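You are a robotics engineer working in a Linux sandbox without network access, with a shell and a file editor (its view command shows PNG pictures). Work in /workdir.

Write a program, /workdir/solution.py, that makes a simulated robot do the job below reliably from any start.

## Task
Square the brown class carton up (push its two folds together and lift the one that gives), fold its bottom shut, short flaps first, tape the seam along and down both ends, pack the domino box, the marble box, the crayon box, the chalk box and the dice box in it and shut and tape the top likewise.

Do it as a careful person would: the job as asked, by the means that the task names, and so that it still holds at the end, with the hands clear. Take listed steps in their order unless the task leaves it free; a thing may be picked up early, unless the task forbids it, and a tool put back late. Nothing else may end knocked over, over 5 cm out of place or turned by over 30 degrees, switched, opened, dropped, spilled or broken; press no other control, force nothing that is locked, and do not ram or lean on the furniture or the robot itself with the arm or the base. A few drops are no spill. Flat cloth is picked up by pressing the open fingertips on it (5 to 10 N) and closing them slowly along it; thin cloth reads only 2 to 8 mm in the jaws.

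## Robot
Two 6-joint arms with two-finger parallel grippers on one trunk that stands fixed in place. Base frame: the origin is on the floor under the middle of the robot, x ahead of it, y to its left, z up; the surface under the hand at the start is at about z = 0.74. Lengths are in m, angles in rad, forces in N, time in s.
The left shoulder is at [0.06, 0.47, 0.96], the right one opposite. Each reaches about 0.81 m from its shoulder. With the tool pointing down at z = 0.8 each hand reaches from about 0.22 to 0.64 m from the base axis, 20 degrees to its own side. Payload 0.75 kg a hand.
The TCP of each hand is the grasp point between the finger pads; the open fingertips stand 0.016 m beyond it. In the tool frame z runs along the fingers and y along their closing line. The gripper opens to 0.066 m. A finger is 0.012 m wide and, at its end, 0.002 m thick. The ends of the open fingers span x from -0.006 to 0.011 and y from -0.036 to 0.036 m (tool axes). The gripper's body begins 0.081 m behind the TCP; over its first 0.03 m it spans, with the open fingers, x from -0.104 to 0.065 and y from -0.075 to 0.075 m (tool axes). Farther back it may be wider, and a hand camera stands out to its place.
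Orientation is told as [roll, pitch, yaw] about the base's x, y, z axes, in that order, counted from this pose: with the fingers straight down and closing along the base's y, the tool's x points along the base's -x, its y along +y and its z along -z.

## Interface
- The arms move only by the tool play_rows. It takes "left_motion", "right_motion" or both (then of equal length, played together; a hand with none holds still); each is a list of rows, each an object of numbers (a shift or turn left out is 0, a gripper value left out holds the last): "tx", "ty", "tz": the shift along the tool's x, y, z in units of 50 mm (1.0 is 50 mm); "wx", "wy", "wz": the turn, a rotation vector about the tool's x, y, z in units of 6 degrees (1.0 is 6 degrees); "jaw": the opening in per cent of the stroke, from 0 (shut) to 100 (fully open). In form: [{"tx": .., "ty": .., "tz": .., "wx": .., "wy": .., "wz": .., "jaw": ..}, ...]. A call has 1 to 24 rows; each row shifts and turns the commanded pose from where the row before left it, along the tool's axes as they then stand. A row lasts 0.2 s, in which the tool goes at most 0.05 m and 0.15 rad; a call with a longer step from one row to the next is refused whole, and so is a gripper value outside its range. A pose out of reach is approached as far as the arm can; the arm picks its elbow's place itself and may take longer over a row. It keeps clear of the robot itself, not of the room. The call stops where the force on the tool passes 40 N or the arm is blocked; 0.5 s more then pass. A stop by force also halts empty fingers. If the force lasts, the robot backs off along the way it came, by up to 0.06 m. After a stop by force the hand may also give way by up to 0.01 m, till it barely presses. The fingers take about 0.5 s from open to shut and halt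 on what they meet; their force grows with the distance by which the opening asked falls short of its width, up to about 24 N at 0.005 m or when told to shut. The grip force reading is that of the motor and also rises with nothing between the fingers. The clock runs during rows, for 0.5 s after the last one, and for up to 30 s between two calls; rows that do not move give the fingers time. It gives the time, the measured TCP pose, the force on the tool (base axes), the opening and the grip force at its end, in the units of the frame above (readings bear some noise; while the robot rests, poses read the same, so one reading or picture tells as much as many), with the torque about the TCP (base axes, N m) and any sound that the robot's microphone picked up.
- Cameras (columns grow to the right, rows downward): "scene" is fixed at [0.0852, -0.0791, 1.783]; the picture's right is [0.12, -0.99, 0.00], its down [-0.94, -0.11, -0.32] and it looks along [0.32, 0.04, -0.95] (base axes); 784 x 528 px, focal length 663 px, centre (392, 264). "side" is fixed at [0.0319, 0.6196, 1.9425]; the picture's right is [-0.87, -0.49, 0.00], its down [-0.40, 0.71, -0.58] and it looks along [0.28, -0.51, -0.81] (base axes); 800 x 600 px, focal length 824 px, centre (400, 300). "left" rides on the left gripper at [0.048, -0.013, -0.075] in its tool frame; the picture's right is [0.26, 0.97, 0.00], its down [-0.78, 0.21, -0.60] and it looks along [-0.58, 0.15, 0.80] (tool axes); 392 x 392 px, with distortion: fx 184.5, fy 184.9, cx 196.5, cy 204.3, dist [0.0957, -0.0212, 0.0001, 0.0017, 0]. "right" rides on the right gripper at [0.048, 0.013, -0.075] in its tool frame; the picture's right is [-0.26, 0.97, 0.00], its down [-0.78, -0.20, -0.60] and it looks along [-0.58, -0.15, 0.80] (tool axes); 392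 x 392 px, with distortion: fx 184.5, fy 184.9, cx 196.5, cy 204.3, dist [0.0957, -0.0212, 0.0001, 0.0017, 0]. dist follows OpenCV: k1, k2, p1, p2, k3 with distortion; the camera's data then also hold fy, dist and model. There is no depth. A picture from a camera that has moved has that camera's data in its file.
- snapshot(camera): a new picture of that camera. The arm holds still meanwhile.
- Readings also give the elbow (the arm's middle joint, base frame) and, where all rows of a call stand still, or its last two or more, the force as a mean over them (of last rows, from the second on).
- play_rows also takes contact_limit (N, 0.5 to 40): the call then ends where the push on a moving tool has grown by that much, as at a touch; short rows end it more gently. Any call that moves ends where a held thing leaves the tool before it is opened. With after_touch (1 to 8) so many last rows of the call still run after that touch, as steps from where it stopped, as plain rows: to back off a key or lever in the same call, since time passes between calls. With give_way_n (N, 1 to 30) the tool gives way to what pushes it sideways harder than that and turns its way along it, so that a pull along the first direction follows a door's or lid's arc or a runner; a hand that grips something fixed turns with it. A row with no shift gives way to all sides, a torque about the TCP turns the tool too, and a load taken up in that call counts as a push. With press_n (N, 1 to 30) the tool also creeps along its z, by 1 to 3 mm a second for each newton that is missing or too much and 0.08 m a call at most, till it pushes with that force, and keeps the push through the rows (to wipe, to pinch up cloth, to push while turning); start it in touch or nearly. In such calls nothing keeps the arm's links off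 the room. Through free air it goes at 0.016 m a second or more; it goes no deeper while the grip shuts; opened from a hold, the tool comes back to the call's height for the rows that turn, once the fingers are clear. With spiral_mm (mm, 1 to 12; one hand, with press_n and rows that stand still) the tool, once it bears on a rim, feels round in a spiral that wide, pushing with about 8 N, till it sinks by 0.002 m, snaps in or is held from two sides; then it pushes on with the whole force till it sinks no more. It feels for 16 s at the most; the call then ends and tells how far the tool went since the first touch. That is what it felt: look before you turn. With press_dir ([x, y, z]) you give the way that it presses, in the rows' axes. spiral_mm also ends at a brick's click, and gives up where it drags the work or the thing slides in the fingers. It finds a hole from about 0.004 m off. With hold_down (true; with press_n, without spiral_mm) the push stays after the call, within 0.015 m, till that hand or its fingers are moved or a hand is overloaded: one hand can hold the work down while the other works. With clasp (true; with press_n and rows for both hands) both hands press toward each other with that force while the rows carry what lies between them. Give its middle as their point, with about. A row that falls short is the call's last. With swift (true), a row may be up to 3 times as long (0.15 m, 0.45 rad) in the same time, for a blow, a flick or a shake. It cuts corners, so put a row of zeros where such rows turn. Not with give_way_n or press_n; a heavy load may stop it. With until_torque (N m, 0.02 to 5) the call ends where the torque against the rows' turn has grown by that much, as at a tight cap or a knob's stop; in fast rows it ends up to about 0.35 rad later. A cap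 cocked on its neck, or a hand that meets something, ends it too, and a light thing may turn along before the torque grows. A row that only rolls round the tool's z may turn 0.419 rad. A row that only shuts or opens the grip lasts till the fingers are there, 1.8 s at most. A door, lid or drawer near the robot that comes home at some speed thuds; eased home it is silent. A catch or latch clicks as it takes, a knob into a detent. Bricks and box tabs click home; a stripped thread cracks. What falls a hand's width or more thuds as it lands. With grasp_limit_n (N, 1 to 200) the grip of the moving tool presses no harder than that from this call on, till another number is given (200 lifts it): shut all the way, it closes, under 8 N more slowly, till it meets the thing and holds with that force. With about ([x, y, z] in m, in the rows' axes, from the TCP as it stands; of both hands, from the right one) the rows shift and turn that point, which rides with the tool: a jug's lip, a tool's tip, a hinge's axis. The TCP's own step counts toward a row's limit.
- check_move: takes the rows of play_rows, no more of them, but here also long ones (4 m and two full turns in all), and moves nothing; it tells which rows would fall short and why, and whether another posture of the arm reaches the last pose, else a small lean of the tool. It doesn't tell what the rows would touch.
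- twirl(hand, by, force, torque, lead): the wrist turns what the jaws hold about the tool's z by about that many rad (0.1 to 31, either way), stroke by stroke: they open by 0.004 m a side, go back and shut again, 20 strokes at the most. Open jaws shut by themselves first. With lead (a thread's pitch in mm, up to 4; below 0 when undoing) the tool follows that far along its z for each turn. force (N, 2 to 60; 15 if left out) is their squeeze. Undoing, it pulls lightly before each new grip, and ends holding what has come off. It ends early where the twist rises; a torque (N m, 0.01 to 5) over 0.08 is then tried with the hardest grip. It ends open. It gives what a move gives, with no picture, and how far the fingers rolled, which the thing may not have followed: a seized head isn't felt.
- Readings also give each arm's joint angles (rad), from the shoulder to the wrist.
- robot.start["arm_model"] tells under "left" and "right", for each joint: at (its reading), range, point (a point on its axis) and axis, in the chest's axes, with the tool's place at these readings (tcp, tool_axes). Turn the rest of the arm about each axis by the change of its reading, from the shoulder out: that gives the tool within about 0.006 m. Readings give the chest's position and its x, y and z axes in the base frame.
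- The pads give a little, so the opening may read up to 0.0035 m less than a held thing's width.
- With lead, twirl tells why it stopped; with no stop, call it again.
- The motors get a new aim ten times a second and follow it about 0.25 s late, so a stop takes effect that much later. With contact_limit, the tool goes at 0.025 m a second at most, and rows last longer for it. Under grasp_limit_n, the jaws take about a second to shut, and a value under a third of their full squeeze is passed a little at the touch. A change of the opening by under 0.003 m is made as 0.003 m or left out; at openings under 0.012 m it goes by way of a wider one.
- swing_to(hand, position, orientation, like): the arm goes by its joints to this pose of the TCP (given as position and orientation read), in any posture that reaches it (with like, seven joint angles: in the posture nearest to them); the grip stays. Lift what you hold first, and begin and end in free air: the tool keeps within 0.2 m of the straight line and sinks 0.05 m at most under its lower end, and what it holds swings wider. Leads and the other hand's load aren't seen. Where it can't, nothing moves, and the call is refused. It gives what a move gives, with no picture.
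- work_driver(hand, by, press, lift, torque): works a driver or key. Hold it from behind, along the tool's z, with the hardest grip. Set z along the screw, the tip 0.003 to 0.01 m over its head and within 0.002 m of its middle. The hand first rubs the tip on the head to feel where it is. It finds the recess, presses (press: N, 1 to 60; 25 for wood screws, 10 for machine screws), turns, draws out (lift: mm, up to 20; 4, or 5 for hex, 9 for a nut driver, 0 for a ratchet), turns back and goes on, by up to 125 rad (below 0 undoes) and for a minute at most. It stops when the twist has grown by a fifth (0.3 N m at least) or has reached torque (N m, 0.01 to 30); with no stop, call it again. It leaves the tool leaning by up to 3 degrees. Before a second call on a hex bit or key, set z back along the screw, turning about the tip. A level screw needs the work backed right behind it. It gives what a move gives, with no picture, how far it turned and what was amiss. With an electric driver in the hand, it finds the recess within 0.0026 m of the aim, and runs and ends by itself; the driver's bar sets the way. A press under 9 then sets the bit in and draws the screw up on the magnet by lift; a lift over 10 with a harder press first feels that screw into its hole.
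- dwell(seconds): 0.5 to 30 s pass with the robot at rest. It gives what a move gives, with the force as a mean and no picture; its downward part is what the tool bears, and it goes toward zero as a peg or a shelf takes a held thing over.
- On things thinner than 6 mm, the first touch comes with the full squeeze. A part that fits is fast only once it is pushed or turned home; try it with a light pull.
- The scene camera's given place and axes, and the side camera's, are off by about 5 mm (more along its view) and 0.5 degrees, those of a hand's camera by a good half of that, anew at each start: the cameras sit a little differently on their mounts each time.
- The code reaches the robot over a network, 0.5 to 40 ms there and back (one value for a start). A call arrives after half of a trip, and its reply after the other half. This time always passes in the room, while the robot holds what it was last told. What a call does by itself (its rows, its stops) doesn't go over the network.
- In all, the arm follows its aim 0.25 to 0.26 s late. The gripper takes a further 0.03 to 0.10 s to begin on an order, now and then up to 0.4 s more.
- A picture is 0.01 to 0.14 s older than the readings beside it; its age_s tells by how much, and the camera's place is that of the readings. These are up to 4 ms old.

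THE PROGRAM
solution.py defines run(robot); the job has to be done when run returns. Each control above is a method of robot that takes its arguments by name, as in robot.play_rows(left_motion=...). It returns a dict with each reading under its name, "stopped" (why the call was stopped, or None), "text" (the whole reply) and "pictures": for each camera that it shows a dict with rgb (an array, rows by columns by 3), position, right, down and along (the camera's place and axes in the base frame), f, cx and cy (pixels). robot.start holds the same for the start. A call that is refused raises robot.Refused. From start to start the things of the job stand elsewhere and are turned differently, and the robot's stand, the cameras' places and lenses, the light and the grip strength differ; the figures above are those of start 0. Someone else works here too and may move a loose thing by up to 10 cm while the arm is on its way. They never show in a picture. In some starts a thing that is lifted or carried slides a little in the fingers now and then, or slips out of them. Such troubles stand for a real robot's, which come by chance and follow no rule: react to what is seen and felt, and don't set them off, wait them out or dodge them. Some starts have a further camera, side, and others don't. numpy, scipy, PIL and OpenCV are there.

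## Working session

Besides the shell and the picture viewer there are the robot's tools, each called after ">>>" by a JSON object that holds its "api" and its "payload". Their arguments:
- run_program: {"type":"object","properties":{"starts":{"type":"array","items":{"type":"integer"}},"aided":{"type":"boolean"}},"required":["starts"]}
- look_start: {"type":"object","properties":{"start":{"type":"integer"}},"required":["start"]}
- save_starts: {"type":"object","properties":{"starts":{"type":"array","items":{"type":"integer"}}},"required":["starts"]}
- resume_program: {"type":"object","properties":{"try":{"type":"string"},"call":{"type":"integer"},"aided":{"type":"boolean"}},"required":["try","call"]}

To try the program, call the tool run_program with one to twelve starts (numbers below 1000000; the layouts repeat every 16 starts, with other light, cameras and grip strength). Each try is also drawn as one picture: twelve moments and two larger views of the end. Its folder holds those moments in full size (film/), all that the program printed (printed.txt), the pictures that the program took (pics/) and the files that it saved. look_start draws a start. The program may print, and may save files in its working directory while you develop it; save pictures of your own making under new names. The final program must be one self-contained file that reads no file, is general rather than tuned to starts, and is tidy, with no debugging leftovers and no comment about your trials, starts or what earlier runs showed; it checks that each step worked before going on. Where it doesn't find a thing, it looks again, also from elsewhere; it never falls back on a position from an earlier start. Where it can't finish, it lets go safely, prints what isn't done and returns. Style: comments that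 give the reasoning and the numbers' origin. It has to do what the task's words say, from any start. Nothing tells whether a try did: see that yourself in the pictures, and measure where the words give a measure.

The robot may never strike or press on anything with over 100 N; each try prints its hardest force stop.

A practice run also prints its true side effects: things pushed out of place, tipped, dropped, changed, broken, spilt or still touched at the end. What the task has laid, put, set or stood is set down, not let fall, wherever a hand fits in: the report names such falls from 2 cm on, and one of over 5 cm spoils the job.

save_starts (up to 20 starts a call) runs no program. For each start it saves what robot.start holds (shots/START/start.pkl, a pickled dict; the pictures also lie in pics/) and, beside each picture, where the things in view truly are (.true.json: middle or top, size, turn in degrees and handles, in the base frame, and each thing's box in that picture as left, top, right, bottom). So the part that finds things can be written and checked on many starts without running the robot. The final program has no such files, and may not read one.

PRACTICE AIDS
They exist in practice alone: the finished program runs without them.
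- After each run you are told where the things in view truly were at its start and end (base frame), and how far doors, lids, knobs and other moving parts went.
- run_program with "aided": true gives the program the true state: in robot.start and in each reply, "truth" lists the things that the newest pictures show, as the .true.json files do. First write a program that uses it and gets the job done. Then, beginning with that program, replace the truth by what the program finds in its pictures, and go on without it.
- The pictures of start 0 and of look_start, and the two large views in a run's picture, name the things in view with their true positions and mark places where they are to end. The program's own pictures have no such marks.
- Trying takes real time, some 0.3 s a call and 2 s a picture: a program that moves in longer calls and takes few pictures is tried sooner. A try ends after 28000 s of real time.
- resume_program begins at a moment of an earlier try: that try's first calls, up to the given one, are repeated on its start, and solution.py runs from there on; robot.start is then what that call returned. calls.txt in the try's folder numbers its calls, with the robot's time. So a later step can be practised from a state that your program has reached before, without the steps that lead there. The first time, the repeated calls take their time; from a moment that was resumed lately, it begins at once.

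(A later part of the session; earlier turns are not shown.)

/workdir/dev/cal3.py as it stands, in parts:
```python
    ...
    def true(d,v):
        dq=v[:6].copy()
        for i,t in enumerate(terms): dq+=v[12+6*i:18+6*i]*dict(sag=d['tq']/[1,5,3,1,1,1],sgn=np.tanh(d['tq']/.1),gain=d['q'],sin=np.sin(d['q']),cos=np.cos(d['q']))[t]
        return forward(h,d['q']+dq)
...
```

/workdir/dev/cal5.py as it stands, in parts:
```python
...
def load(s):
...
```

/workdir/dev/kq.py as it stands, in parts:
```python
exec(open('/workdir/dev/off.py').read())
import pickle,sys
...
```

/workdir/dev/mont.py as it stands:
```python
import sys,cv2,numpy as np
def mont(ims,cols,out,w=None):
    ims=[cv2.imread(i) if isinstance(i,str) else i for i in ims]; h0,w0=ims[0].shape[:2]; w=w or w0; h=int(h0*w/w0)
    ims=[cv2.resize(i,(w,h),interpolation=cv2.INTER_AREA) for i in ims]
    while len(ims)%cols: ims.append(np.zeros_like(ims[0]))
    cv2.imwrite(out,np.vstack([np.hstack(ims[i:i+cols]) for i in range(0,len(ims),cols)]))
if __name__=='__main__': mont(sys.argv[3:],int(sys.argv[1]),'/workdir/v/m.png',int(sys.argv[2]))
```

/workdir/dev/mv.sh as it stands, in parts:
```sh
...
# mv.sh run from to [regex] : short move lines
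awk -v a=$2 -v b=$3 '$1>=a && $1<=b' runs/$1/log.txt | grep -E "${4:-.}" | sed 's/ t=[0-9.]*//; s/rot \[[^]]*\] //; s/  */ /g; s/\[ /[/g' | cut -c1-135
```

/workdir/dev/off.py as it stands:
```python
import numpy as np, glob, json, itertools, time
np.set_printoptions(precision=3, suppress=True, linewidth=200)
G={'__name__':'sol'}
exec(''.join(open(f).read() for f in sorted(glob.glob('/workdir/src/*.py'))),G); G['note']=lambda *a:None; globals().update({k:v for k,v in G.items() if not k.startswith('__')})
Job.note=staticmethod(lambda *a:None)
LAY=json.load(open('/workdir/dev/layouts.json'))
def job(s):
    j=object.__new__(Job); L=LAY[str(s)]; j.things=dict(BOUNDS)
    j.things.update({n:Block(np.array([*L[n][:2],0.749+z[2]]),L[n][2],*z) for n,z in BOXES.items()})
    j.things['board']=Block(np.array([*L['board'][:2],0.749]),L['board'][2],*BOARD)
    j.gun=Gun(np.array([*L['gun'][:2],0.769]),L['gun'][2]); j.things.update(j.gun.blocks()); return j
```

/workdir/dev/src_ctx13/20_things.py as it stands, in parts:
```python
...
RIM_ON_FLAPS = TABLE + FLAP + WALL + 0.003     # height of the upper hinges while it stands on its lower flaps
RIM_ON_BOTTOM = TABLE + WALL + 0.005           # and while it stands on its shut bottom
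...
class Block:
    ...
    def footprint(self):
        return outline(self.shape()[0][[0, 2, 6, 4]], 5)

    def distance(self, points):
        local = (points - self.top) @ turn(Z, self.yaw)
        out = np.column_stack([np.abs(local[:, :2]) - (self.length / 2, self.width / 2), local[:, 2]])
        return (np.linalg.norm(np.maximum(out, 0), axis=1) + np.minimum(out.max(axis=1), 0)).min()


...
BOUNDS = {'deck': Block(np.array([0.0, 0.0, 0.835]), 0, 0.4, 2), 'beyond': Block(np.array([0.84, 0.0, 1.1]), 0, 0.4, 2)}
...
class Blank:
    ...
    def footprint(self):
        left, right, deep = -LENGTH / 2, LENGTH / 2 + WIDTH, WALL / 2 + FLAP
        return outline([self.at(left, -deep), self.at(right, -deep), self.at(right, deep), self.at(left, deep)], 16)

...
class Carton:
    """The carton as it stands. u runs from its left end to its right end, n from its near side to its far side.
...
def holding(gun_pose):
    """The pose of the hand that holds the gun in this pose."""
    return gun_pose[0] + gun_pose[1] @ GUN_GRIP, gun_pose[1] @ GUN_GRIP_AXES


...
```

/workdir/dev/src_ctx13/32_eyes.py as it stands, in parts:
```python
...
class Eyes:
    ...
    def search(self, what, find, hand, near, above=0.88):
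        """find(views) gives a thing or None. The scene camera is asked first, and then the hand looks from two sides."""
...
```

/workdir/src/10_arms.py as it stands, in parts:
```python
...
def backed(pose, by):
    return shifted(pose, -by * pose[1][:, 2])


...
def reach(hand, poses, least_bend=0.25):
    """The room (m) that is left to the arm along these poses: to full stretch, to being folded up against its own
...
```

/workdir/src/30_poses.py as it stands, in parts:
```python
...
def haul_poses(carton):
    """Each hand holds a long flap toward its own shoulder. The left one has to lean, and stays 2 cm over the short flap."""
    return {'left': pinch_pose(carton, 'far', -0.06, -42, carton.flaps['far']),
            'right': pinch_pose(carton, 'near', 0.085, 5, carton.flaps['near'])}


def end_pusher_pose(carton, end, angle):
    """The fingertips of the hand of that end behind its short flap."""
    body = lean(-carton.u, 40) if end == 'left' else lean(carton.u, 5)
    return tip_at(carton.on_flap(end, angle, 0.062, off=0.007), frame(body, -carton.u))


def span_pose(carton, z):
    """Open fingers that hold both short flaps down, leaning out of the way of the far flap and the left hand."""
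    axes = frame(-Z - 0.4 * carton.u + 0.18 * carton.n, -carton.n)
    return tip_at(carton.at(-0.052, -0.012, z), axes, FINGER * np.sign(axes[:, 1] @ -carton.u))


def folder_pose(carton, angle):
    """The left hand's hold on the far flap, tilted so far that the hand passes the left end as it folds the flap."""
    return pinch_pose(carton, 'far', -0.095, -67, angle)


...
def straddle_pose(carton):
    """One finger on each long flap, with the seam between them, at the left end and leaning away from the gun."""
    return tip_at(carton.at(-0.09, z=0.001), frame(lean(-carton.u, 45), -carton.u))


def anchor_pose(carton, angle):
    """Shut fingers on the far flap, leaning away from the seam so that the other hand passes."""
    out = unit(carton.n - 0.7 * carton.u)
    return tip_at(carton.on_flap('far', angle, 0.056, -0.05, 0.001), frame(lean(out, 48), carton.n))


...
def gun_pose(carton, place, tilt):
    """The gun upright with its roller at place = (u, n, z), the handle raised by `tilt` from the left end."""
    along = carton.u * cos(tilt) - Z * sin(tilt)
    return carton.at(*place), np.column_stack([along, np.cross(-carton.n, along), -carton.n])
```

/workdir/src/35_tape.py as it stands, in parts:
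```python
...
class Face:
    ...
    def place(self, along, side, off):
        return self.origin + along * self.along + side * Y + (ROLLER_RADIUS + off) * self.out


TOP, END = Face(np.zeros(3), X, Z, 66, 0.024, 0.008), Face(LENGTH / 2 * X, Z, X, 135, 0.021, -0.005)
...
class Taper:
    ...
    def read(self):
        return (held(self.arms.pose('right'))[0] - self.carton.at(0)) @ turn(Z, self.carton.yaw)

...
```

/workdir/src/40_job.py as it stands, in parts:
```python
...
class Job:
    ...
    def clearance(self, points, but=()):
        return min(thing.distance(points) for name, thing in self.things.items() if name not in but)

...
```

```bash
cd /workdir; cat > /tmp/b.py <<'E'
exec(open('/workdir/dev/off.py').read())
def parts(c):
    return dict(deck=BOUNDS['deck'].distance(c.footprint())+.008, fold=reach('left',[folder_pose(c,a) for a in range(-12,59,14)],0), strad=reach('left',[straddle_pose(c)]), anch=reach('left',[anchor_pose(c,a) for a in (15,50,90)]), lpush=reach('left',[end_pusher_pose(c,'left',115)]),
      rpush=reach('right',[end_pusher_pose(c,'right',-15)]), span=reach('right',[span_pose(c,.06)]), end=reach('right',[holding(gun_pose(c,END.place(-0.02,0.011,0.025),135))]), top=reach('right',[holding(gun_pose(c,TOP.place(a,0,0.03),66)) for a in (-0.02,0.05,0.13)]),
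      haul=min(reach(h,[backed(p,.05),p]) for h,p in haul_poses(c).items()))
for rim in RIM_ON_FLAPS,RIM_ON_BOTTOM:
  for x,y,yaw in (0.37,-0.165,-47),(0.37,-0.165,-52),(0.36,-0.165,-52),(0.36,-0.155,-52),(0.36,-0.165,-55),(0.36,-0.155,-57),(0.355,-0.165,-50):
    c=Carton(np.array([x,y,0]),yaw,rim); print(x,y,yaw,round(rim,2),{k:round(1000*v) for k,v in parts(c).items()})
for s in range(16):
    j=job(s); print(s,[round(1000*j.clearance(Carton(np.array([x,y,0]),yaw,RIM_ON_FLAPS).footprint(),['deck'])) for x,y,yaw in ((0.37,-0.165,-47),(0.36,-0.16,-52))],end='; ')
E
python3 /tmp/b.py
```

```text
0.37 -0.165 -47 0.93 {'deck': 32, 'fold': 42, 'strad': 60, 'anch': 43, 'lpush': 73, 'rpush': 85, 'span': 158, 'end': 56, 'top': 126, 'haul': 74}
0.37 -0.165 -52 0.93 {'deck': 35, 'fold': 32, 'strad': 44, 'anch': 25, 'lpush': 69, 'rpush': 97, 'span': 163, 'end': 86, 'top': 117, 'haul': 70}
0.36 -0.165 -52 0.93 {'deck': 25, 'fold': 34, 'strad': 44, 'anch': 32, 'lpush': 68, 'rpush': 105, 'span': 170, 'end': 95, 'top': 119, 'haul': 75}
0.36 -0.155 -52 0.93 {'deck': 25, 'fold': 36, 'strad': 40, 'anch': 39, 'lpush': 63, 'rpush': 101, 'span': 164, 'end': 97, 'top': 112, 'haul': 80}
0.36 -0.165 -55 0.93 {'deck': 27, 'fold': 33, 'strad': 36, 'anch': 21, 'lpush': 62, 'rpush': 112, 'span': 172, 'end': 113, 'top': 112, 'haul': 72}
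0.36 -0.155 -57 0.93 {'deck': 29, 'fold': 30, 'strad': 27, 'anch': 20, 'lpush': 54, 'rpush': 113, 'span': 168, 'end': 128, 'top': 101, 'haul': 77}
0.355 -0.165 -50 0.93 {'deck': 18, 'fold': 38, 'strad': 51, 'anch': 42, 'lpush': 72, 'rpush': 104, 'span': 171, 'end': 88, 'top': 125, 'haul': 79}
0.37 -0.165 -47 0.85 {'deck': 32, 'fold': 82, 'strad': 30, 'anch': 62, 'lpush': 47, 'rpush': 116, 'span': 147, 'end': 75, 'top': 76, 'haul': 47}
0.37 -0.165 -52 0.85 {'deck': 35, 'fold': 76, 'strad': 11, 'anch': 43, 'lpush': 34, 'rpush': 129, 'span': 138, 'end': 106, 'top': 89, 'haul': 43}
0.36 -0.165 -52 0.85 {'deck': 25, 'fold': 78, 'strad': 13, 'anch': 50, 'lpush': 33, 'rpush': 138, 'span': 135, 'end': 115, 'top': 91, 'haul': 41}
0.36 -0.155 -52 0.85 {'deck': 25, 'fold': 82, 'strad': 9, 'anch': 57, 'lpush': 28, 'rpush': 134, 'span': 135, 'end': 117, 'top': 94, 'haul': 36}
0.36 -0.165 -55 0.85 {'deck': 27, 'fold': 74, 'strad': 2, 'anch': 39, 'lpush': 26, 'rpush': 146, 'span': 130, 'end': 134, 'top': 100, 'haul': 41}
0.36 -0.155 -57 0.85 {'deck': 29, 'fold': 75, 'strad': -9, 'anch': 38, 'lpush': 17, 'rpush': 147, 'span': 126, 'end': 149, 'top': 109, 'haul': 37}
0.355 -0.165 -50 0.85 {'deck': 18, 'fold': 81, 'strad': 21, 'anch': 61, 'lpush': 39, 'rpush': 137, 'span': 137, 'end': 108, 'top': 87, 'haul': 41}
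0 [115, 108]; 1 [124, 137]; 2 [47, 40]; 3 [95, 112]; 4 [124, 137]; 5 [66, 68]; 6 [124, 137]; 7 [124, 129]; 8 [99, 92]; 9 [72, 68]; 10 [49, 43]; 11 [86, 80]; 12 [0, -6]; 13 [124, 137]; 14 [35, 30]; 15 [120, 135]; 
```

```bash
cd /workdir; f() { sed 's/ t=[0-9.]*//; s/rot \[[^]]*\] //; s/  */ /g; s/\[ /[/g' | cut -c1-${1:-150}; }; awk '$1>=1026' runs/105_start10/log.txt | grep -E "box domino|hand over|SNAG|at box" | f | head -16; ls runs/105_start10/shots | grep jpg | tail -14 | tr '\n' ' '; python3 - <<'E'
import json,glob
for s in range(16):
    seen={}
    for f in glob.glob(f'/workdir/shots/{s}/pics/*.true.json'):
        t=json.load(open(f)); t=t if isinstance(t,list) else [v for v in t.values() if isinstance(v,list)][0]
        for x in t:
            if not any(k in x['name'] for k in ('carton ','box','gun','board')) : seen[x['name']]=x
    print(s,[(k[:18],v.get('centre'),v.get('size'),v.get('yaw')) for k,v in seen.items() if 'carton' not in k[-6:]][:3])
E
```

```text
1045 box domino [0.525 0.039 164. ] 0.189
1045 hand over domino (1 25 -1 8) 0.029 [0.295 0.115 0.776] 60 0.021
1051 box domino [0.523 0.04 164. ] 0.297
1058 at box [-0.001 0.002 -0.004] [-2.5 2.3 1.6]
1077 box domino [0.313 0.097 62. ] 0.243
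1077 SNAG pack the domino box the domino box is not where it was take:2003 < pack:2061
1085 box domino [0.309 0.097 61. ] 0.352
1085 hand over domino (1 15 -1 0) 0.022 [0.28 0.115 0.776] 90 0.021
1090 box domino [0.303 0.103 60.5 ] 0.342
1097 at box [-0.002 -0. -0.003] [-0.7 2.1 1.6]
1116 box domino [0.296 0.09 90.5 ] 0.272
1116 SNAG pack the domino box the domino box is not where it was take:2003 < pack:2061
1124 box domino [0.295 0.091 91. ] 0.290
1124 hand over domino (1 25 -1 0) 0.030 [0.295 0.115 0.776] 60 0.021
1130 box domino [0.289 0.094 91. ] 0.327
1137 at box [-0.002 0.001 -0.002] [-2. 2.2 1.6]
1077_right.jpg 1078_scene.jpg 1085_scene.jpg 1090_left.jpg 1116_right.jpg 1117_scene.jpg 1124_scene.jpg 1130_left.jpg 1155_right.jpg 1156_scene.jpg 1163_scene.jpg 1168_left.jpg 1194_right.jpg 1195_scene.jpg 0 []
1 []
2 []
3 []
4 []
5 []
6 []
7 []
8 []
9 []
10 []
11 []
12 []
13 []
14 []
15 []
```

```bash
cd /workdir; f() { sed 's/ t=[0-9.]*//; s/  */ /g; s/\[ /[/g' | cut -c1-${1:-150}; }; awk '$1>=1097 && $1<=1111' runs/105_start10/log.txt | f; grep -h calibrated runs/105_start10/log.txt | f 260; grep -h "truth" runs/105_start10/log.txt | tail -4 | f; python3 - <<'E'
import json,glob
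f=glob.glob('/workdir/shots/3/pics/*scene.true.json')[0]; t=json.load(open(f)); print(type(t), [x['name'] for x in (t if isinstance(t,list) else [v for v in t.values() if isinstance(v,list)][0])])
E
python3 dev/mont.py 3 440 runs/105_start10/shots/1085_scene.jpg runs/105_start10/shots/1117_scene.jpg runs/105_start10/shots/1156_scene.jpg
```

```text
1097 ~ l at [0.307 0.107 0.775] miss [-2 0 -3] rot [0 0 0] bias [-15 19 -18] F [-1 2 2] w 0.0656 q [0.9 0.6 1.8 0.4 0.7 1.6]
1097 at box [-0.002 -0. -0.003] [-0.7 2.1 1.6]
1098 ~ l at [0.306 0.104 0.774] miss [-1 3 -2] rot [0 0 0] bias [-15 19 -18] F [-1 1 1] w 0.0512 q [0.9 0.6 1.8 0.4 0.7 1.6]
1099 ~ l at [0.297 0.117 0.909] miss [8 -11 13] rot [-1 -1 0] bias [-15 19 -18] F [1 0 -4] w 0.0512 q [0.9 0.3 1.7 0.3 1.1 1.8]
1100 ~ l at [0.29 0.11 0.932] miss [-10 9 -10] rot [3 2 0] bias [0 0 0] F [2 -2 -3] w 0.0512 q [0.9 0.1 1.9 0.2 0.9 2.4]
1101 ~ l at [0.295 0.099 0.814] miss [-15 20 -22] rot [5 2 0] bias [0 0 0] F [1 0 -1] w 0.0512 q [0.9 0.4 2. 0.4 0.5 2.2]
1102 ~ l at [0.286 0.114 0.795] miss [-6 5 -3] rot [1 1 0] bias [-12 16 -17] F [1 0 0] w 0.0512 q [0.9 0.4 2. 0.3 0.5 2.2]
1103 ~ l at [0.282 0.117 0.792] miss [-2 2 0] rot [0 0 0] bias [-16 21 -20] F [0 -1 -1] w 0.0512 q [0.9 0.4 2. 0.3 0.5 2.3]
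1104 ~ l at [0.281 0.117 0.771] miss [-1 2 -1] rot [0 0 0] bias [-16 21 -20] F [1 1 5] w 0.0507 q [0.9 0.5 2. 0.4 0.5 2.2]
1105 ~ l at [0.293 0.101 0.782] miss [-12 17 -12] rot [3 1 1] bias [0 0 0] F [-2 1 -2] w 0.0503 q [0.9 0.5 2. 0.4 0.5 2.2]
1106 ~ l at [0.294 0.099 0.783] miss [-13 19 -13] rot [3 2 0] bias [0 0 0] F [1 0 0] w 0.0660 q [0.9 0.5 2. 0.4 0.5 2.2]
1107 ~ l at [0.295 0.112 0.83 ] miss [-13 18 -11] rot [4 2 0] bias [0 0 0] F [2 -2 -2] w 0.0660 q [0.9 0.3 2. 0.3 0.6 2.2]
1108 ~ l at [0.289 0.121 0.907] miss [-7 10 -8] rot [3 1 0] bias [0 0 0] F [1 0 -2] w 0.0660 q [0.9 0.2 1.9 0.3 0.8 2.3]
1110 ~ l at [0.226 0.554 1.102] miss [-6 -4 18] rot [5 2 0] bias [0 0 0] F [2 1 1] w 0.0660 q [-0.6 -0.6 1.9 0.1 1.8 -0.6]
31 calibrated B(0.464,-0.202 y-63.6 c0) 0.434 [0.993 -1.68 1.546 -3.636 1.663 1.902] [-0.953 -1.319 0.866 2.484 1.306 -0.888] [46.435 -10.252 -70.119] [50.674 9.443 -79.953]
116 truth B(0.420,-0.171 y-70.7 c48) err [-5. -2.] -0.8
116 truth B(0.420,-0.171 y-70.7 c48) err [-5. -2.] -0.8
239 truth C(0.393,-0.179 y-41.3 c90 L90 R90 N-10 F90) err [-6. -1.] -0.4
265 truth C(0.404,-0.165 y-41.5 c90 L90 R90 N90 F90) err [-11. -3.] 1.6
<class 'dict'> ['brown class carton', 'domino box', 'brown class carton inside', 'marble box', 'crayon box', 'chalk box', 'dice box', 'brown class carton back bottom flap', 'brown class carton front bottom flap', 'brown class carton left bottom flap', 'brown class carton back wall', 'brown class carton left wall', 'brown class carton back top flap', 'brown class carton front top flap', 'brown class carton left top flap']
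```

View /workdir/v/m.png

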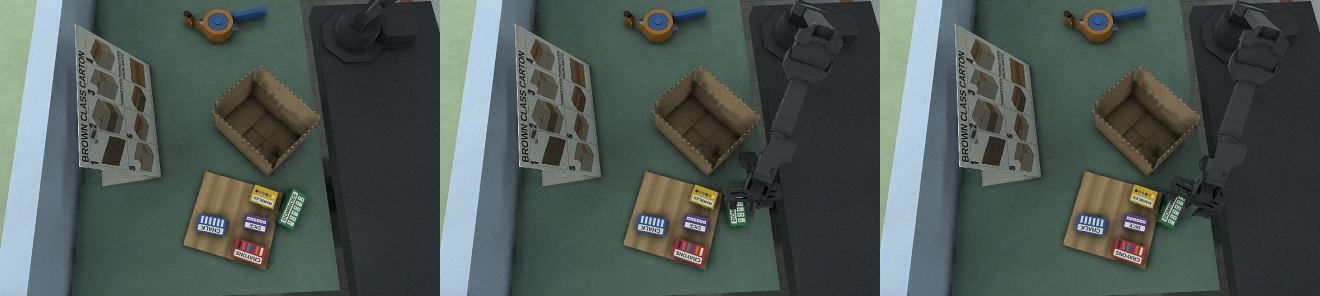

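```bash
cd /workdir; f() { sed 's/ t=[0-9.]*//; s/  */ /g; s/\[ /[/g' | cut -c1-${1:-150}; }; for s in 10 12 9 13; do echo "-- $s"; grep -E "~ l .*at \[ ?0.2[0-9]* +0.5[0-9]* +1.[01]|!! (stopped|left|right)" runs/105_start$s/log.txt | f 95 | awk '/!!/{print p; print; n=1; next} n==1{print; n=0} {p=$0}' | sed 's/ bias.*//' | uniq; done; awk '$1>=321 && $1<=345' runs/105_start10/log.txt | grep " ~ l" | f 120 | head -5
```

```text
-- 10
205 ~ l at [0.221 0.552 1.118] miss [-1 -2 2] rot [1 0 0]
323 !! stopped in row 2 (right hand): the arm was blocked; the commanded pose is now the measur
343 ~ l at [0.223 0.556 1.106] miss [-3 -6 14] rot [5 2 0]
-- 12
894 ~ l at [0.22 0.552 1.122] miss [0 -2 -2] rot [-1 0 0]
904 !! left hand out of reach, approached as far as the arm can: row 18 (row 18: the arm can't 
914 ~ l at [0.223 0.552 1.115] miss [-3 -2 5] rot [1 0 0]
1032 !! stopped in row 9 (right hand): the arm was blocked; the commanded pose is now the measu
914 ~ l at [0.223 0.552 1.115] miss [-3 -2 5] rot [1 0 0]
1034 !! stopped in row 8 (right hand): the arm was blocked; the commanded pose is now the measu
1051 ~ l at [0.229 0.556 1.107] miss [-9 -6 13] rot [3 2 1]
-- 9
796 ~ l at [0.22 0.552 1.121] miss [0 -2 -1] rot [1 0 0]
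818 !! left hand out of reach, approached as far as the arm can: row 10 (row 10: the arm can't 
796 ~ l at [0.22 0.552 1.121] miss [0 -2 -1] rot [1 0 0]
827 !! left hand out of reach, approached as far as the arm can: row 1 (row 1: joint 6 at its e
829 ~ l at [0.222 0.552 1.119] miss [-2 -2 1] rot [2 1 1]
924 !! stopped in row 8 (right hand): the arm was blocked; the commanded pose is now the measur
829 ~ l at [0.222 0.552 1.119] miss [-2 -2 1] rot [2 1 1]
926 !! stopped in row 7 (right hand): the arm was blocked; the commanded pose is now the measur
944 ~ l at [0.228 0.557 1.115] miss [-8 -7 5] rot [4 2 1]
-- 13
870 ~ l at [0.223 0.551 1.119] miss [-3 -1 1] rot [0 1 0]
1031 !! stopped in row 2 (right hand): the arm was blocked; the commanded pose is now the measu
1051 ~ l at [0.233 0.556 1.111] miss [-13 -6 9] rot [3 2 2]
338 ~ l at [0.314 -0.117 0.968] miss [-2 4 -11] rot [1 1 0] bias [0 0 0] F [0 0 -2] w 0.0660 q [1.3 0.6 1.2 -0.6 0.7 0.9
339 ~ l at [0.315 -0.116 0.968] miss [-3 3 -11] rot [1 1 0] bias [0 0 0] F [0 -2 -2] w 0.0660 q [1.3 0.6 1.2 -0.6 0.7 0.
340 ~ l at [0.302 -0.105 1.037] miss [-4 3 -19] rot [2 2 0] bias [0 0 0] F [2 -4 0] w 0.0660 q [1.3 0.5 1.2 -0.6 0.8 0.9
341 ~ l at [0.303 -0.104 1.11 ] miss [-1 -1 -13] rot [2 1 0] bias [0 0 0] F [1 -1 -1] w 0.0660 q [1.3 0.4 1. -0.5 0.9 0.
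343 ~ l at [0.223 0.556 1.106] miss [-3 -6 14] rot [5 2 0] bias [0 0 0] F [1 0 0] w 0.0660 q [-0.6 -0.6 1.9 0.1 1.8 -0.6
```

```bash
cd /workdir; f() { sed 's/ t=[0-9.]*//; s/  */ /g; s/\[ /[/g' | cut -c1-${1:-150}; }; for s in 11 14; do echo "-- $s"; grep -E "~ l .*at \[ ?0.2[0-9]* +0.5[0-9]* +1.[01]|!! (stopped|left|right)" runs/105_start$s/log.txt | f 75 | awk '/!!/{print; n=1; next} n==1{print; n=0}' | sed 's/ bias.*//' | uniq | head -6; done; python3 - <<'E'
import pickle
for r,c in (('105_start14',291),('105_start9',818)):
    f=open(f'/workdir/runs/{r}/raw.pkl','rb')
    while 1:
        d=pickle.load(f)
        if d['call']==c: print([l[:230] for l in d['reply']['text'].split('\n') if 'reach' in l or 'command' in l]); break
E
awk '$1>=486 && $1<=500' runs/105_start15/log.txt >/dev/null; grep -E "####|SNAG| fit |truth|== " runs/105_start15/log.txt | f 170 | sed -n '/step 4/,$p' | head -14; for s in 12 14 15; do grep -B7 -m1 "slipped off" runs/105_start$s/log.txt | grep -v "~ l" | f 130 | sed 's/rot \[[^]]*\] //'; done
```

```text
-- 11
423 !! stopped in row 18 (right hand): the held thing left the tool; the co
434 ~ l at [0.229 0.553 1.109] miss [-9 -3 11] rot [5 2 2]
-- 14
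291 !! right hand out of reach, approached as far as the arm can: row 1 (ro
295 !! right hand out of reach, approached as far as the arm can: row 1 (ro
302 ~ l at [0.222 0.553 1.116] miss [-2 -3 4] rot [1 0 0]
349 !! right hand out of reach, approached as far as the arm can: row 10 (r
360 ~ l at [0.224 0.55 1.115] miss [-4 0 5] rot [1 0 0]
410 !! right hand out of reach, approached as far as the arm can: row 10 (r
243 #### step 4 shut the bottom and tape one half of it
260 fit C(0.373,-0.164 y-48.1 c89 L80 R78 N-12 F-12) 0.955 0.026
293 fit C(0.368,-0.177 y-42.5 c90 L90 R90 N-12 F90) 0.949 0.042
293 truth C(0.359,-0.182 y-43.7 c92 L90 R89 N-9 F85) err [9. 5.] 1.2
322 fit C(0.410,-0.130 y-29.5 c90 L90 R90 N90 F90) 0.756 0.149
322 truth C(0.404,-0.132 y-31.4 c91 L100 R87 N-4 F58) err [6. 2.] 1.9
332 SNAG shut the bottom and tape one half of it stopped in row 6 (left hand): the force on the tool passed its limit at 40 N (the readings are from after the stop) (hand
333 == snag C(0.404,-0.129 y-31.5 c90 L116 R88 N-6 F59) l miss [0 0 0] F [-2 1 4] w 0.0632 r miss [0 0 0] F [2 -3 3] w 0.0647
344 fit C(0.408,-0.126 y-31.4 c90 L90 R90 N45 F90) 0.853 0.105
355 fit C(0.408,-0.128 y-31.0 c90 L90 R90 N45 F90) 0.918 0.062
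355 truth C(0.403,-0.131 y-31.6 c90 L88 R87 N-2 F51) err [5. 3.] 0.6
374 fit C(0.370,-0.159 y-46.0 c90 L90 R90 N45 F90) 0.852 0.079
386 fit C(0.370,-0.160 y-45.8 c90 L90 R90 N45 F90) 0.826 0.056
386 truth C(0.363,-0.165 y-46.3 c88 L90 R90 N1 F90) err [7. 5.] 0.6
134 ~ r at [0.477 -0.456 0.77 ] miss [-7 31 -4] bias [3 -8 3] F [1 -10 8] w 0.0661 q [-0.1 0.6 1.8 0.3 0.8 -2. ]
134 push (-4.814 9.400 0.001 0.758) (10.217 8.000 -0.032 0.770)
135 ~ r at [0.477 -0.456 0.77 ] miss [-9 37 -4] bias [0 -8 -1] F [2 -13 12] w 0.0658 q [-0.1 0.6 1.8 0.3 0.8 -2. ]
135 push (-0.326 9.800 0.002 0.758) (12.787 11.600 -0.038 0.770)
136 ~ r at [0.469 -0.422 0.773] miss [4 4 9] bias [0 -8 -1] F [0 0 -1] w 0.0661 q [-0. 0.6 1.8 0.3 0.9 -2. ]
136 SNAG square the carton up the fingers have slipped off the fold square:1459
81 ~ r at [0.41 -0.418 0.77 ] miss [0 18 -2] bias [-1 -6 0] F [-3 -8 6] w 0.0660 q [0. 0.4 2.1 0.5 0.6 -1.9]
81 push (-1.425 8.100 -0.001 0.758) (7.693 5.500 -0.018 0.770)
82 ~ r at [0.411 -0.416 0.77 ] miss [0 24 -2] bias [-2 -6 -1] F [-3 -13 11] w 0.0660 q [0. 0.4 2.1 0.5 0.6 -1.9]
82 push (-2.422 9.200 -0.000 0.758) (12.825 11.000 -0.024 0.770)
83 ~ r at [0.406 -0.394 0.775] miss [7 2 8] bias [-2 -6 -1] F [1 0 -2] w 0.0660 q [0.1 0.4 2.1 0.4 0.7 -1.8]
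83 SNAG square the carton up the fingers have slipped off the fold square:1459
84 ~ r at [0.385 -0.323 0.768] miss [-2 9 -1] bias [-1 -2 -2] F [-5 -7 11] w 0.0655 q [0.3 0.4 2.2 0.5 0.5 -1.5]
84 push (-6.406 10.100 -0.002 0.759) (7.489 11.400 -0.009 0.768)
85 ~ r at [0.385 -0.322 0.767] miss [-1 15 0] bias [-3 -2 -4] F [-9 -14 18] w 0.0651 q [0.3 0.4 2.2 0.5 0.5 -1.5]
85 push (-4.920 9.200 -0.002 0.759) (15.520 18.200 -0.015 0.767)
86 ~ r at [0.378 -0.306 0.77 ] miss [9 0 11] bias [-3 -2 -4] F [-1 0 -1] w 0.0659 q [0.3 0.4 2.2 0.5 0.5 -1.5]
86 SNAG square the carton up the fingers have slipped off the fold square:1459Traceback (most recent call last):
  File "<stdin>", line 6, in <module>
KeyError: 'text'
```

```bash
cd /workdir; cat > dev/push.py <<'E'
import glob,re,sys
num=lambda s:[float(x) for x in re.findall(r'-?\d+\.?\d*',s)]
for d in [d for a in sys.argv[1:] for d in sorted(glob.glob(f'runs/{a}_*'))]:
    L=open(d+'/log.txt').read().split('step 2 ')[0].split('\n'); out=None
    for i,l in enumerate(L):
        w=l.split()
        if len(w)<2: continue
        if w[1]=='down': v=num(l); out=[d[5:].replace('_start','/'),'down z%.0f F%.0f:'%(v[9]*1e3,v[12])]; p=[]
        if w[1]=='push':
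            v=num(l); p.append('%.0f/%.0f,%.0f z%.0f'%(v[1],v[5],v[6],v[8]*1e3))
            if not any('push' in x for x in L[i+1:i+4]): print(*out,len(p),'|',p[0],'..',' | '.join(p[-5:]),'SNAG' if any('SNAG' in x for x in L[i+1:i+14]) else '')
E
python3 dev/push.py 105; grep -E "^[0-9]+ (blank|slide|fit|truth|down| +truth)" runs/105_start15/log.txt | sed -n '4,14p' | cut -c1-120
```

```text
105/0 down z760 F12: 9 | -8/-1,-1 z766 .. -8/1,1 z768 | -9/4,1 z768 | -7/7,4 z766 | -10/12,4 z766 | -10/14,4 z766 
105/10 down z764 F5: 10 | -5/1,-1 z768 .. -4/6,-1 z770 | -7/6,-2 z770 | -9/9,-0 z770 | -12/11,-1 z770 | -12/13,-0 z770 
105/11 down z761 F5: 9 | -6/-0,-2 z766 .. -9/1,-2 z767 | -10/5,-2 z767 | -7/9,-0 z767 | -8/11,-0 z768 | -10/13,2 z768 
105/12 down z761 F4: 11 | -7/1,-2 z765 .. -1/5,-1 z767 | -4/7,-0 z769 | -2/9,0 z769 | -5/10,8 z770 | -0/13,12 z770 SNAG
105/12 down z761 F4: 11 | -6/1,-2 z766 .. 3/5,-2 z766 | -5/7,-2 z766 | -7/10,-2 z766 | -8/11,-2 z768 | -15/15,-2 z768 
105/13 down z760 F9: 11 | -8/0,-1 z761 .. -7/5,1 z766 | -8/7,-1 z766 | -9/11,0 z767 | -10/11,1 z768 | -10/14,1 z766 
105/14 down z763 F4: 9 | -1/1,-1 z769 .. -1/1,-0 z769 | -2/3,2 z770 | -1/4,6 z770 | -1/8,6 z770 | -2/13,11 z770 SNAG
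105/14 down z759 F16: 10 | -6/-0,-1 z762 .. -9/3,-0 z764 | -4/4,0 z765 | -3/7,0 z766 | -5/8,-0 z766 | -9/13,1 z766 
105/15 down z760 F16: 9 | -4/0,-1 z768 .. -9/1,2 z767 | -7/2,2 z768 | -5/7,11 z768 | -6/7,11 z768 | -5/16,18 z767 SNAG
105/15 down z761 F8: 16 | -5/0,-1 z768 .. 2/5,8 z770 | 2/10,13 z769 | 6/8,12 z770 | 5/8,11 z770 | 4/14,18 z770 SNAG
105/15 down z760 F5: 7 | -5/1,-1 z766 .. -4/1,1 z769 | -7/1,2 z766 | -6/5,3 z766 | -6/7,2 z766 | -6/13,5 z765 
105/3 down z762 F8: 8 | -3/-0,-1 z768 .. -1/2,1 z767 | -1/5,4 z766 | -3/11,7 z766 | -3/10,4 z765 | -5/15,5 z765 
105/4 down z761 F13: 9 | -6/1,-3 z766 .. -9/1,-1 z768 | -9/4,0 z768 | -10/7,1 z767 | -9/10,3 z767 | -8/14,7 z767 
105/5 down z761 F8: 11 | -5/1,-2 z765 .. 4/7,-0 z767 | 7/8,-0 z768 | -0/10,-1 z768 | -6/9,0 z768 | -11/13,-0 z768 
105/9 down z764 F4: 11 | -9/1,-2 z767 .. -12/5,-0 z769 | -11/8,-2 z769 | -10/10,-2 z769 | -10/12,-1 z769 | -12/15,-2 z769 
46 blank [  0.448  -0.088 -97.25 ] 0.996
46 slide B(0.448,-0.088 y-97.2 c0) B(0.425,-0.060 y-95.0 c0) -0.004 0.016
62 fit B(0.418,-0.054 y-97.6 c10) 0.976 0.010
62 slide B(0.418,-0.054 y-97.6 c10) B(0.425,-0.060 y-95.0 c0) 0.010 0.016
72 down [0.419 0.086 0.758] [-1.1  4.1  7. ] [ 0.374 -0.37   0.76 ] [-5.3 -1.4 15.7]
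97 fit B(0.420,-0.053 y-97.6 c11) 0.976 0.009
97 slide B(0.420,-0.053 y-97.6 c11) B(0.425,-0.060 y-95.0 c0) 0.011 0.016
105 down [0.421 0.086 0.758] [-6.1  6.2  9.2] [ 0.376 -0.367  0.761] [-3.  -1.4  8.4]
136 fit B(0.422,-0.046 y-98.0 c10) 0.976 0.009
136 slide B(0.422,-0.046 y-98.0 c10) B(0.425,-0.060 y-95.0 c0) 0.009 0.016
144 down [0.425 0.094 0.758] [-2.3  3.   5.6] [ 0.377 -0.36   0.76 ] [-1.5 -1.   5.4]
```

```bash
cd /workdir; f() { sed 's/ t=[0-9.]*//; s/  */ /g; s/\[ /[/g; s/rot \[[^]]*\] //; s/ q .*//' | cut -c1-${1:-150}; }; awk '$1>=287 && $1<=318' runs/105_start15/log.txt | f; cat > dev/nf.py <<'E'
import sys,glob,re
# forces of the right hand while it pushes the near flap
for d in [d for a in sys.argv[1:] for d in sorted(glob.glob(f'runs/{a}_*'))]:
    L=[l for l in open(d+'/log.txt')]
    for i,l in enumerate(L):
        if ' fit ' in l and re.search(r'N-?\d\d? F90',l) and 'N90' not in l and 'N45' not in l:
            R=[]
            for m in L[i+1:i+22]:
                if ' ~ l' in m: break
                if ' ~ r' in m: R.append(m)
            g=lambda l,k:[float(x) for x in re.search(k+r' \[(.*?)\]',l)[1].split()]
            print(d[5:].replace('_start','/'),l.split()[0],*['%.0f,%.0f'%(-(g(m,'F')[0]*.7+g(m,'F')[1]*.7),g(m,'F')[2]) for m in R[-10:]])
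E
python3 dev/nf.py 105
```

```text
287 ~ l at [0.382 -0.087 0.966] miss [-12 -6 -8] bias [-7 -4 -1] F [3 3 5] w 0.0000
288 ~ r at [0.349 -0.165 1.028] miss [1 0 8] bias [0 0 0] F [0 0 -1] w 0.0655
289 ~ l at [0.369 -0.097 0.962] miss [-2 2 -13] bias [-17 -9 -8] F [2 1 10] w 0.0000
290 ~ l at [0.365 -0.099 0.956] miss [1 4 -17] bias [-19 -7 -8] F [2 0 12] w 0.0000
291 ~ l at [0.364 -0.096 0.952] miss [3 0 -13] bias [-16 -1 -8] F [2 -2 10] w 0.0000
292 ~ r at [0.226 -0.622 1.115] miss [-6 2 5] bias [0 0 0] F [1 -1 2] w 0.0655
293 fit C(0.368,-0.177 y-42.5 c90 L90 R90 N-12 F90) 0.949 0.042
293 truth C(0.359,-0.182 y-43.7 c92 L90 R89 N-9 F85) err [9. 5.] 1.2
294 ~ r at [0.298 -0.311 1.109] miss [0 3 1] bias [0 0 0] F [2 1 2] w 0.0655
295 ~ r at [0.304 -0.281 1.062] miss [3 -1 -6] bias [0 2 1] F [0 0 2] w 0.0655
296 ~ r at [0.307 -0.282 1.057] miss [1 0 -1] bias [2 1 -4] F [0 0 1] w 0.0655
297 ~ r at [0.318 -0.261 1.013] miss [-3 0 -1] bias [2 1 -4] F [1 1 1] w 0.0655
298 ~ r at [0.315 -0.26 1.01 ] miss [-1 -1 2] bias [0 1 -5] F [2 0 3] w 0.0655
299 ~ r at [0.335 -0.238 1.015] miss [4 3 6] bias [0 1 -5] F [-3 -3 -2] w 0.0659
300 ~ r at [0.357 -0.214 1.017] miss [2 1 1] bias [3 3 0] F [-5 -4 -1] w 0.0659
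301 ~ r at [0.377 -0.197 1.002] miss [-3 1 -3] bias [4 4 1] F [-5 -5 1] w 0.0659
302 ~ r at [0.381 -0.185 0.972] miss [0 -4 0] bias [2 5 -1] F [-3 -2 0] w 0.0659
303 ~ r at [0.382 -0.187 0.959] miss [0 -1 1] bias [2 2 0] F [-2 -3 -1] w 0.0655
304 ~ r at [0.382 -0.187 0.949] miss [0 -1 -1] bias [2 2 0] F [-2 -2 -1] w 0.0655
305 ~ r at [0.387 -0.185 0.947] miss [-5 -3 2] bias [2 1 -12] F [2 0 14] w 0.0659
306 ~ l at [0.348 -0.101 0.964] miss [0 0 13] bias [0 0 0] F [-2 1 0] w 0.0000
307 ~ l at [0.349 -0.101 0.971] miss [-1 0 6] bias [0 0 10] F [3 -4 1] w 0.0000
309 ~ l at [0.252 -0.073 0.997] miss [0 2 13] bias [0 0 0] F [1 -5 0] w 0.0655
310 ~ l at [0.281 -0.095 0.976] miss [2 -4 -8] bias [0 2 11] F [-2 4 0] w 0.0655
311 ~ l at [0.281 -0.099 0.972] miss [2 0 -4] bias [1 -2 4] F [-3 9 2] w 0.0651
312 ~ l at [0.281 -0.1 0.972] miss [1 1 -4] bias [3 -2 1] F [-2 10 3] w 0.0647
313 ~ l at [0.286 -0.113 0.965] miss [7 4 -10] bias [3 -2 1] F [-5 12 9] w 0.0647
314 ~ l at [0.297 -0.11 0.951] miss [-4 1 3] bias [8 1 -7] F [-2 0 1] w 0.0651
315 ~ l at [0.297 -0.11 0.951] miss [-4 1 3] bias [6 2 -4] F [1 -4 2] w 0.0651
316 ~ l at [0.296 -0.111 0.947] miss [-3 2 -7] bias [6 2 -4] F [0 -3 6] w 0.0651
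317 ~ l at [0.295 -0.113 0.946] miss [-2 4 -6] bias [6 2 -16] F [-3 6 14] w 0.0636
318 ~ l at [0.295 -0.111 0.944] miss [-2 2 -5] bias [4 6 -16] F [2 -1 13] w 0.0636
105/0 247 -0,2 -0,1 -0,1 -0,2 3,-2 6,-1 7,3 3,9 -0,9 -0,7
105/10 239 -0,2 -1,1 1,0 -0,1 3,-1 6,-1 6,5 5,8 1,9 -0,7
105/11 272 -1,1 1,1 -0,1 -1,0 6,-1 6,-1 6,7 3,10 -0,7 -0,8
105/12 315 -1,1 -0,1 -1,1 -1,2 2,-1 6,1 7,6 3,10 1,10 -1,8
105/12 949 -1,1 -0,2 -1,1 -0,1 5,0 8,0 6,5 2,7 -0,8 -2,8
105/13 305 -3,2 1,1 -1,2 1,0 4,-1 6,0 8,4 5,10 3,12 -0,11
105/13 906 -0,0 -0,0 -1,1 -0,1 6,1 9,0 8,4 3,6 2,6 -1,7
105/14 259 -2,1 1,0 1,0 -1,2 6,0 8,-2 7,7 4,10 1,10 1,9
105/15 293 -0,1 -1,1 -1,3 4,-2 6,-1 7,1 3,0 3,-1 3,-1 -1,14
105/3 312
105/3 320
105/3 323
105/4 247 -1,1 -0,1 -1,0 -1,1 6,-1 6,-2 6,5 3,8 -0,6 1,6
105/5 227 -1,1 -1,2 -0,1 5,-1 6,0 6,5 3,11 2,10 1,9
105/9 260 -0,1 1,-1 -0,2 -1,1 5,-2 6,-3 8,6 5,11 1,9 -0,8
105/9 845 -1,0 -1,2 -0,0 -1,2 5,1 9,-2 9,2 2,6 -0,7 -2,7
```

```bash
cd /workdir; cp -r src dev/src_ctx14; cat dev/ed.py; sed -n '/^def match/,/^def /p' src/32_eyes.py; sed -n 16,39p dev/tail.py
```

```text
import glob
def sub(a,b,n=1):
    "replace in whichever src file holds the text"
    hit=[f for f in glob.glob('/workdir/src/*.py')+['/workdir/dev/tail.py'] if a in open(f).read()]
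    assert len(hit)==1,(len(hit),a[:80]); s=open(hit[0]).read(); assert n==0 or s.count(a)==n,(s.count(a),a[:80]); open(hit[0],'w').write(s.replace(a,b))
def swap(start,end,new):
    "replace from the text start up to (not including) the text end"
    hit=[f for f in glob.glob('/workdir/src/*.py')+['/workdir/dev/tail.py'] if start in open(f).read()]
    assert len(hit)==1,(len(hit),start); s=open(hit[0]).read(); assert s.count(start)==1,start; i=s.index(start); j=s.index(end,i+1) if end else len(s); open(hit[0],'w').write(s[:i]+new+s[j:])
def match(sights, shape, starts, steps, bonus=lambda values: 0):
    """The values for which shape(values) covers most evidence in some (view, evidence), and the share of the
    outline that the best of those views speaks for."""
    def score(values):
        solids = shape(values)
        return sum(view.cover(evidence, solids)[0] for view, evidence in sights) + bonus(values)

    ends = [climb(score, start, steps, 2) for start in sorted(starts, key=score, reverse=True)[:3]]
    if not ends:
        return None, 0.0
    best, _ = climb(score, max(ends, key=lambda end: end[1])[0], np.divide(steps, 2), 4)
    return best, max(np.divide(*view.cover(evidence >= 1, shape(best))) for view, evidence in sights)


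FINGER_CORNERS = np.array([(0.0095, -FINGER, TIP), (0.0095, FINGER, TIP)])      # the ones that a hand's camera sees best


def finger_corners(views, mount):
def note(*a): print(COUNT[0], *map(fmt, a), file=LOG)
_call = Arms.call
def call(self, name, **k):
    try: reply = _call(self, name, **k)
    finally: COUNT[0] += 1
    if name == 'snapshot':
        LASTSHOT[0] = reply; os.makedirs('shots', exist_ok=True); p = reply['pictures'][k['camera']]
        cv2.imwrite('shots/%04d_%s.jpg' % (COUNT[0], k['camera']), p['rgb'][..., ::-1], [cv2.IMWRITE_JPEG_QUALITY, 97])
        pickle.dump(dict(picture={a: b for a, b in p.items() if a != 'rgb'}, truth=reply.get('truth'), joints={h: self.joints(h) for h in HANDS}, offsets=self.offsets), open('shots/%04d.pkl' % COUNT[0], 'wb'))
    for l in reply['text'].split('\n'):
        if not l.startswith(('left_', 'right_', 'chest', 'time_s', 'taken', 'left joints allow', 'right joints allow', 'stops so far')) and l: note('  !!', l[:200])
    return reply
Arms.call = call
_follow = Arms.follow
def follow(self, paths, *a, **k):
    try: _follow(self, paths, *a, **k)
    finally:
        pickle.dump(dict(call=COUNT[0], sent=dict(self.sent), offsets=self.offsets, reply={k: v for k, v in self.reply.items() if k.startswith(('left_', 'right_'))}), RAW); RAW.flush()
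        for h in paths:
            p = self.pose(h); note('    ~', h[0], 't=%.1f' % self.reply['time_s'], 'at', p[0], 'miss', ((paths[h][-1][0] - p[0]) * 1000).round().astype(int), 'rot', Rotation.from_matrix(paths[h][-1][1] @ p[1].T).as_rotvec(degrees=True).round().astype(int),
                 'bias', (self.bias[h][0] * 1000).round().astype(int), 'F', self.force(h).round().astype(int), 'w %.4f' % self.width(h), 'q', self.joints(h).round(1))
Arms.follow = follow
Job.note = staticmethod(note)
```

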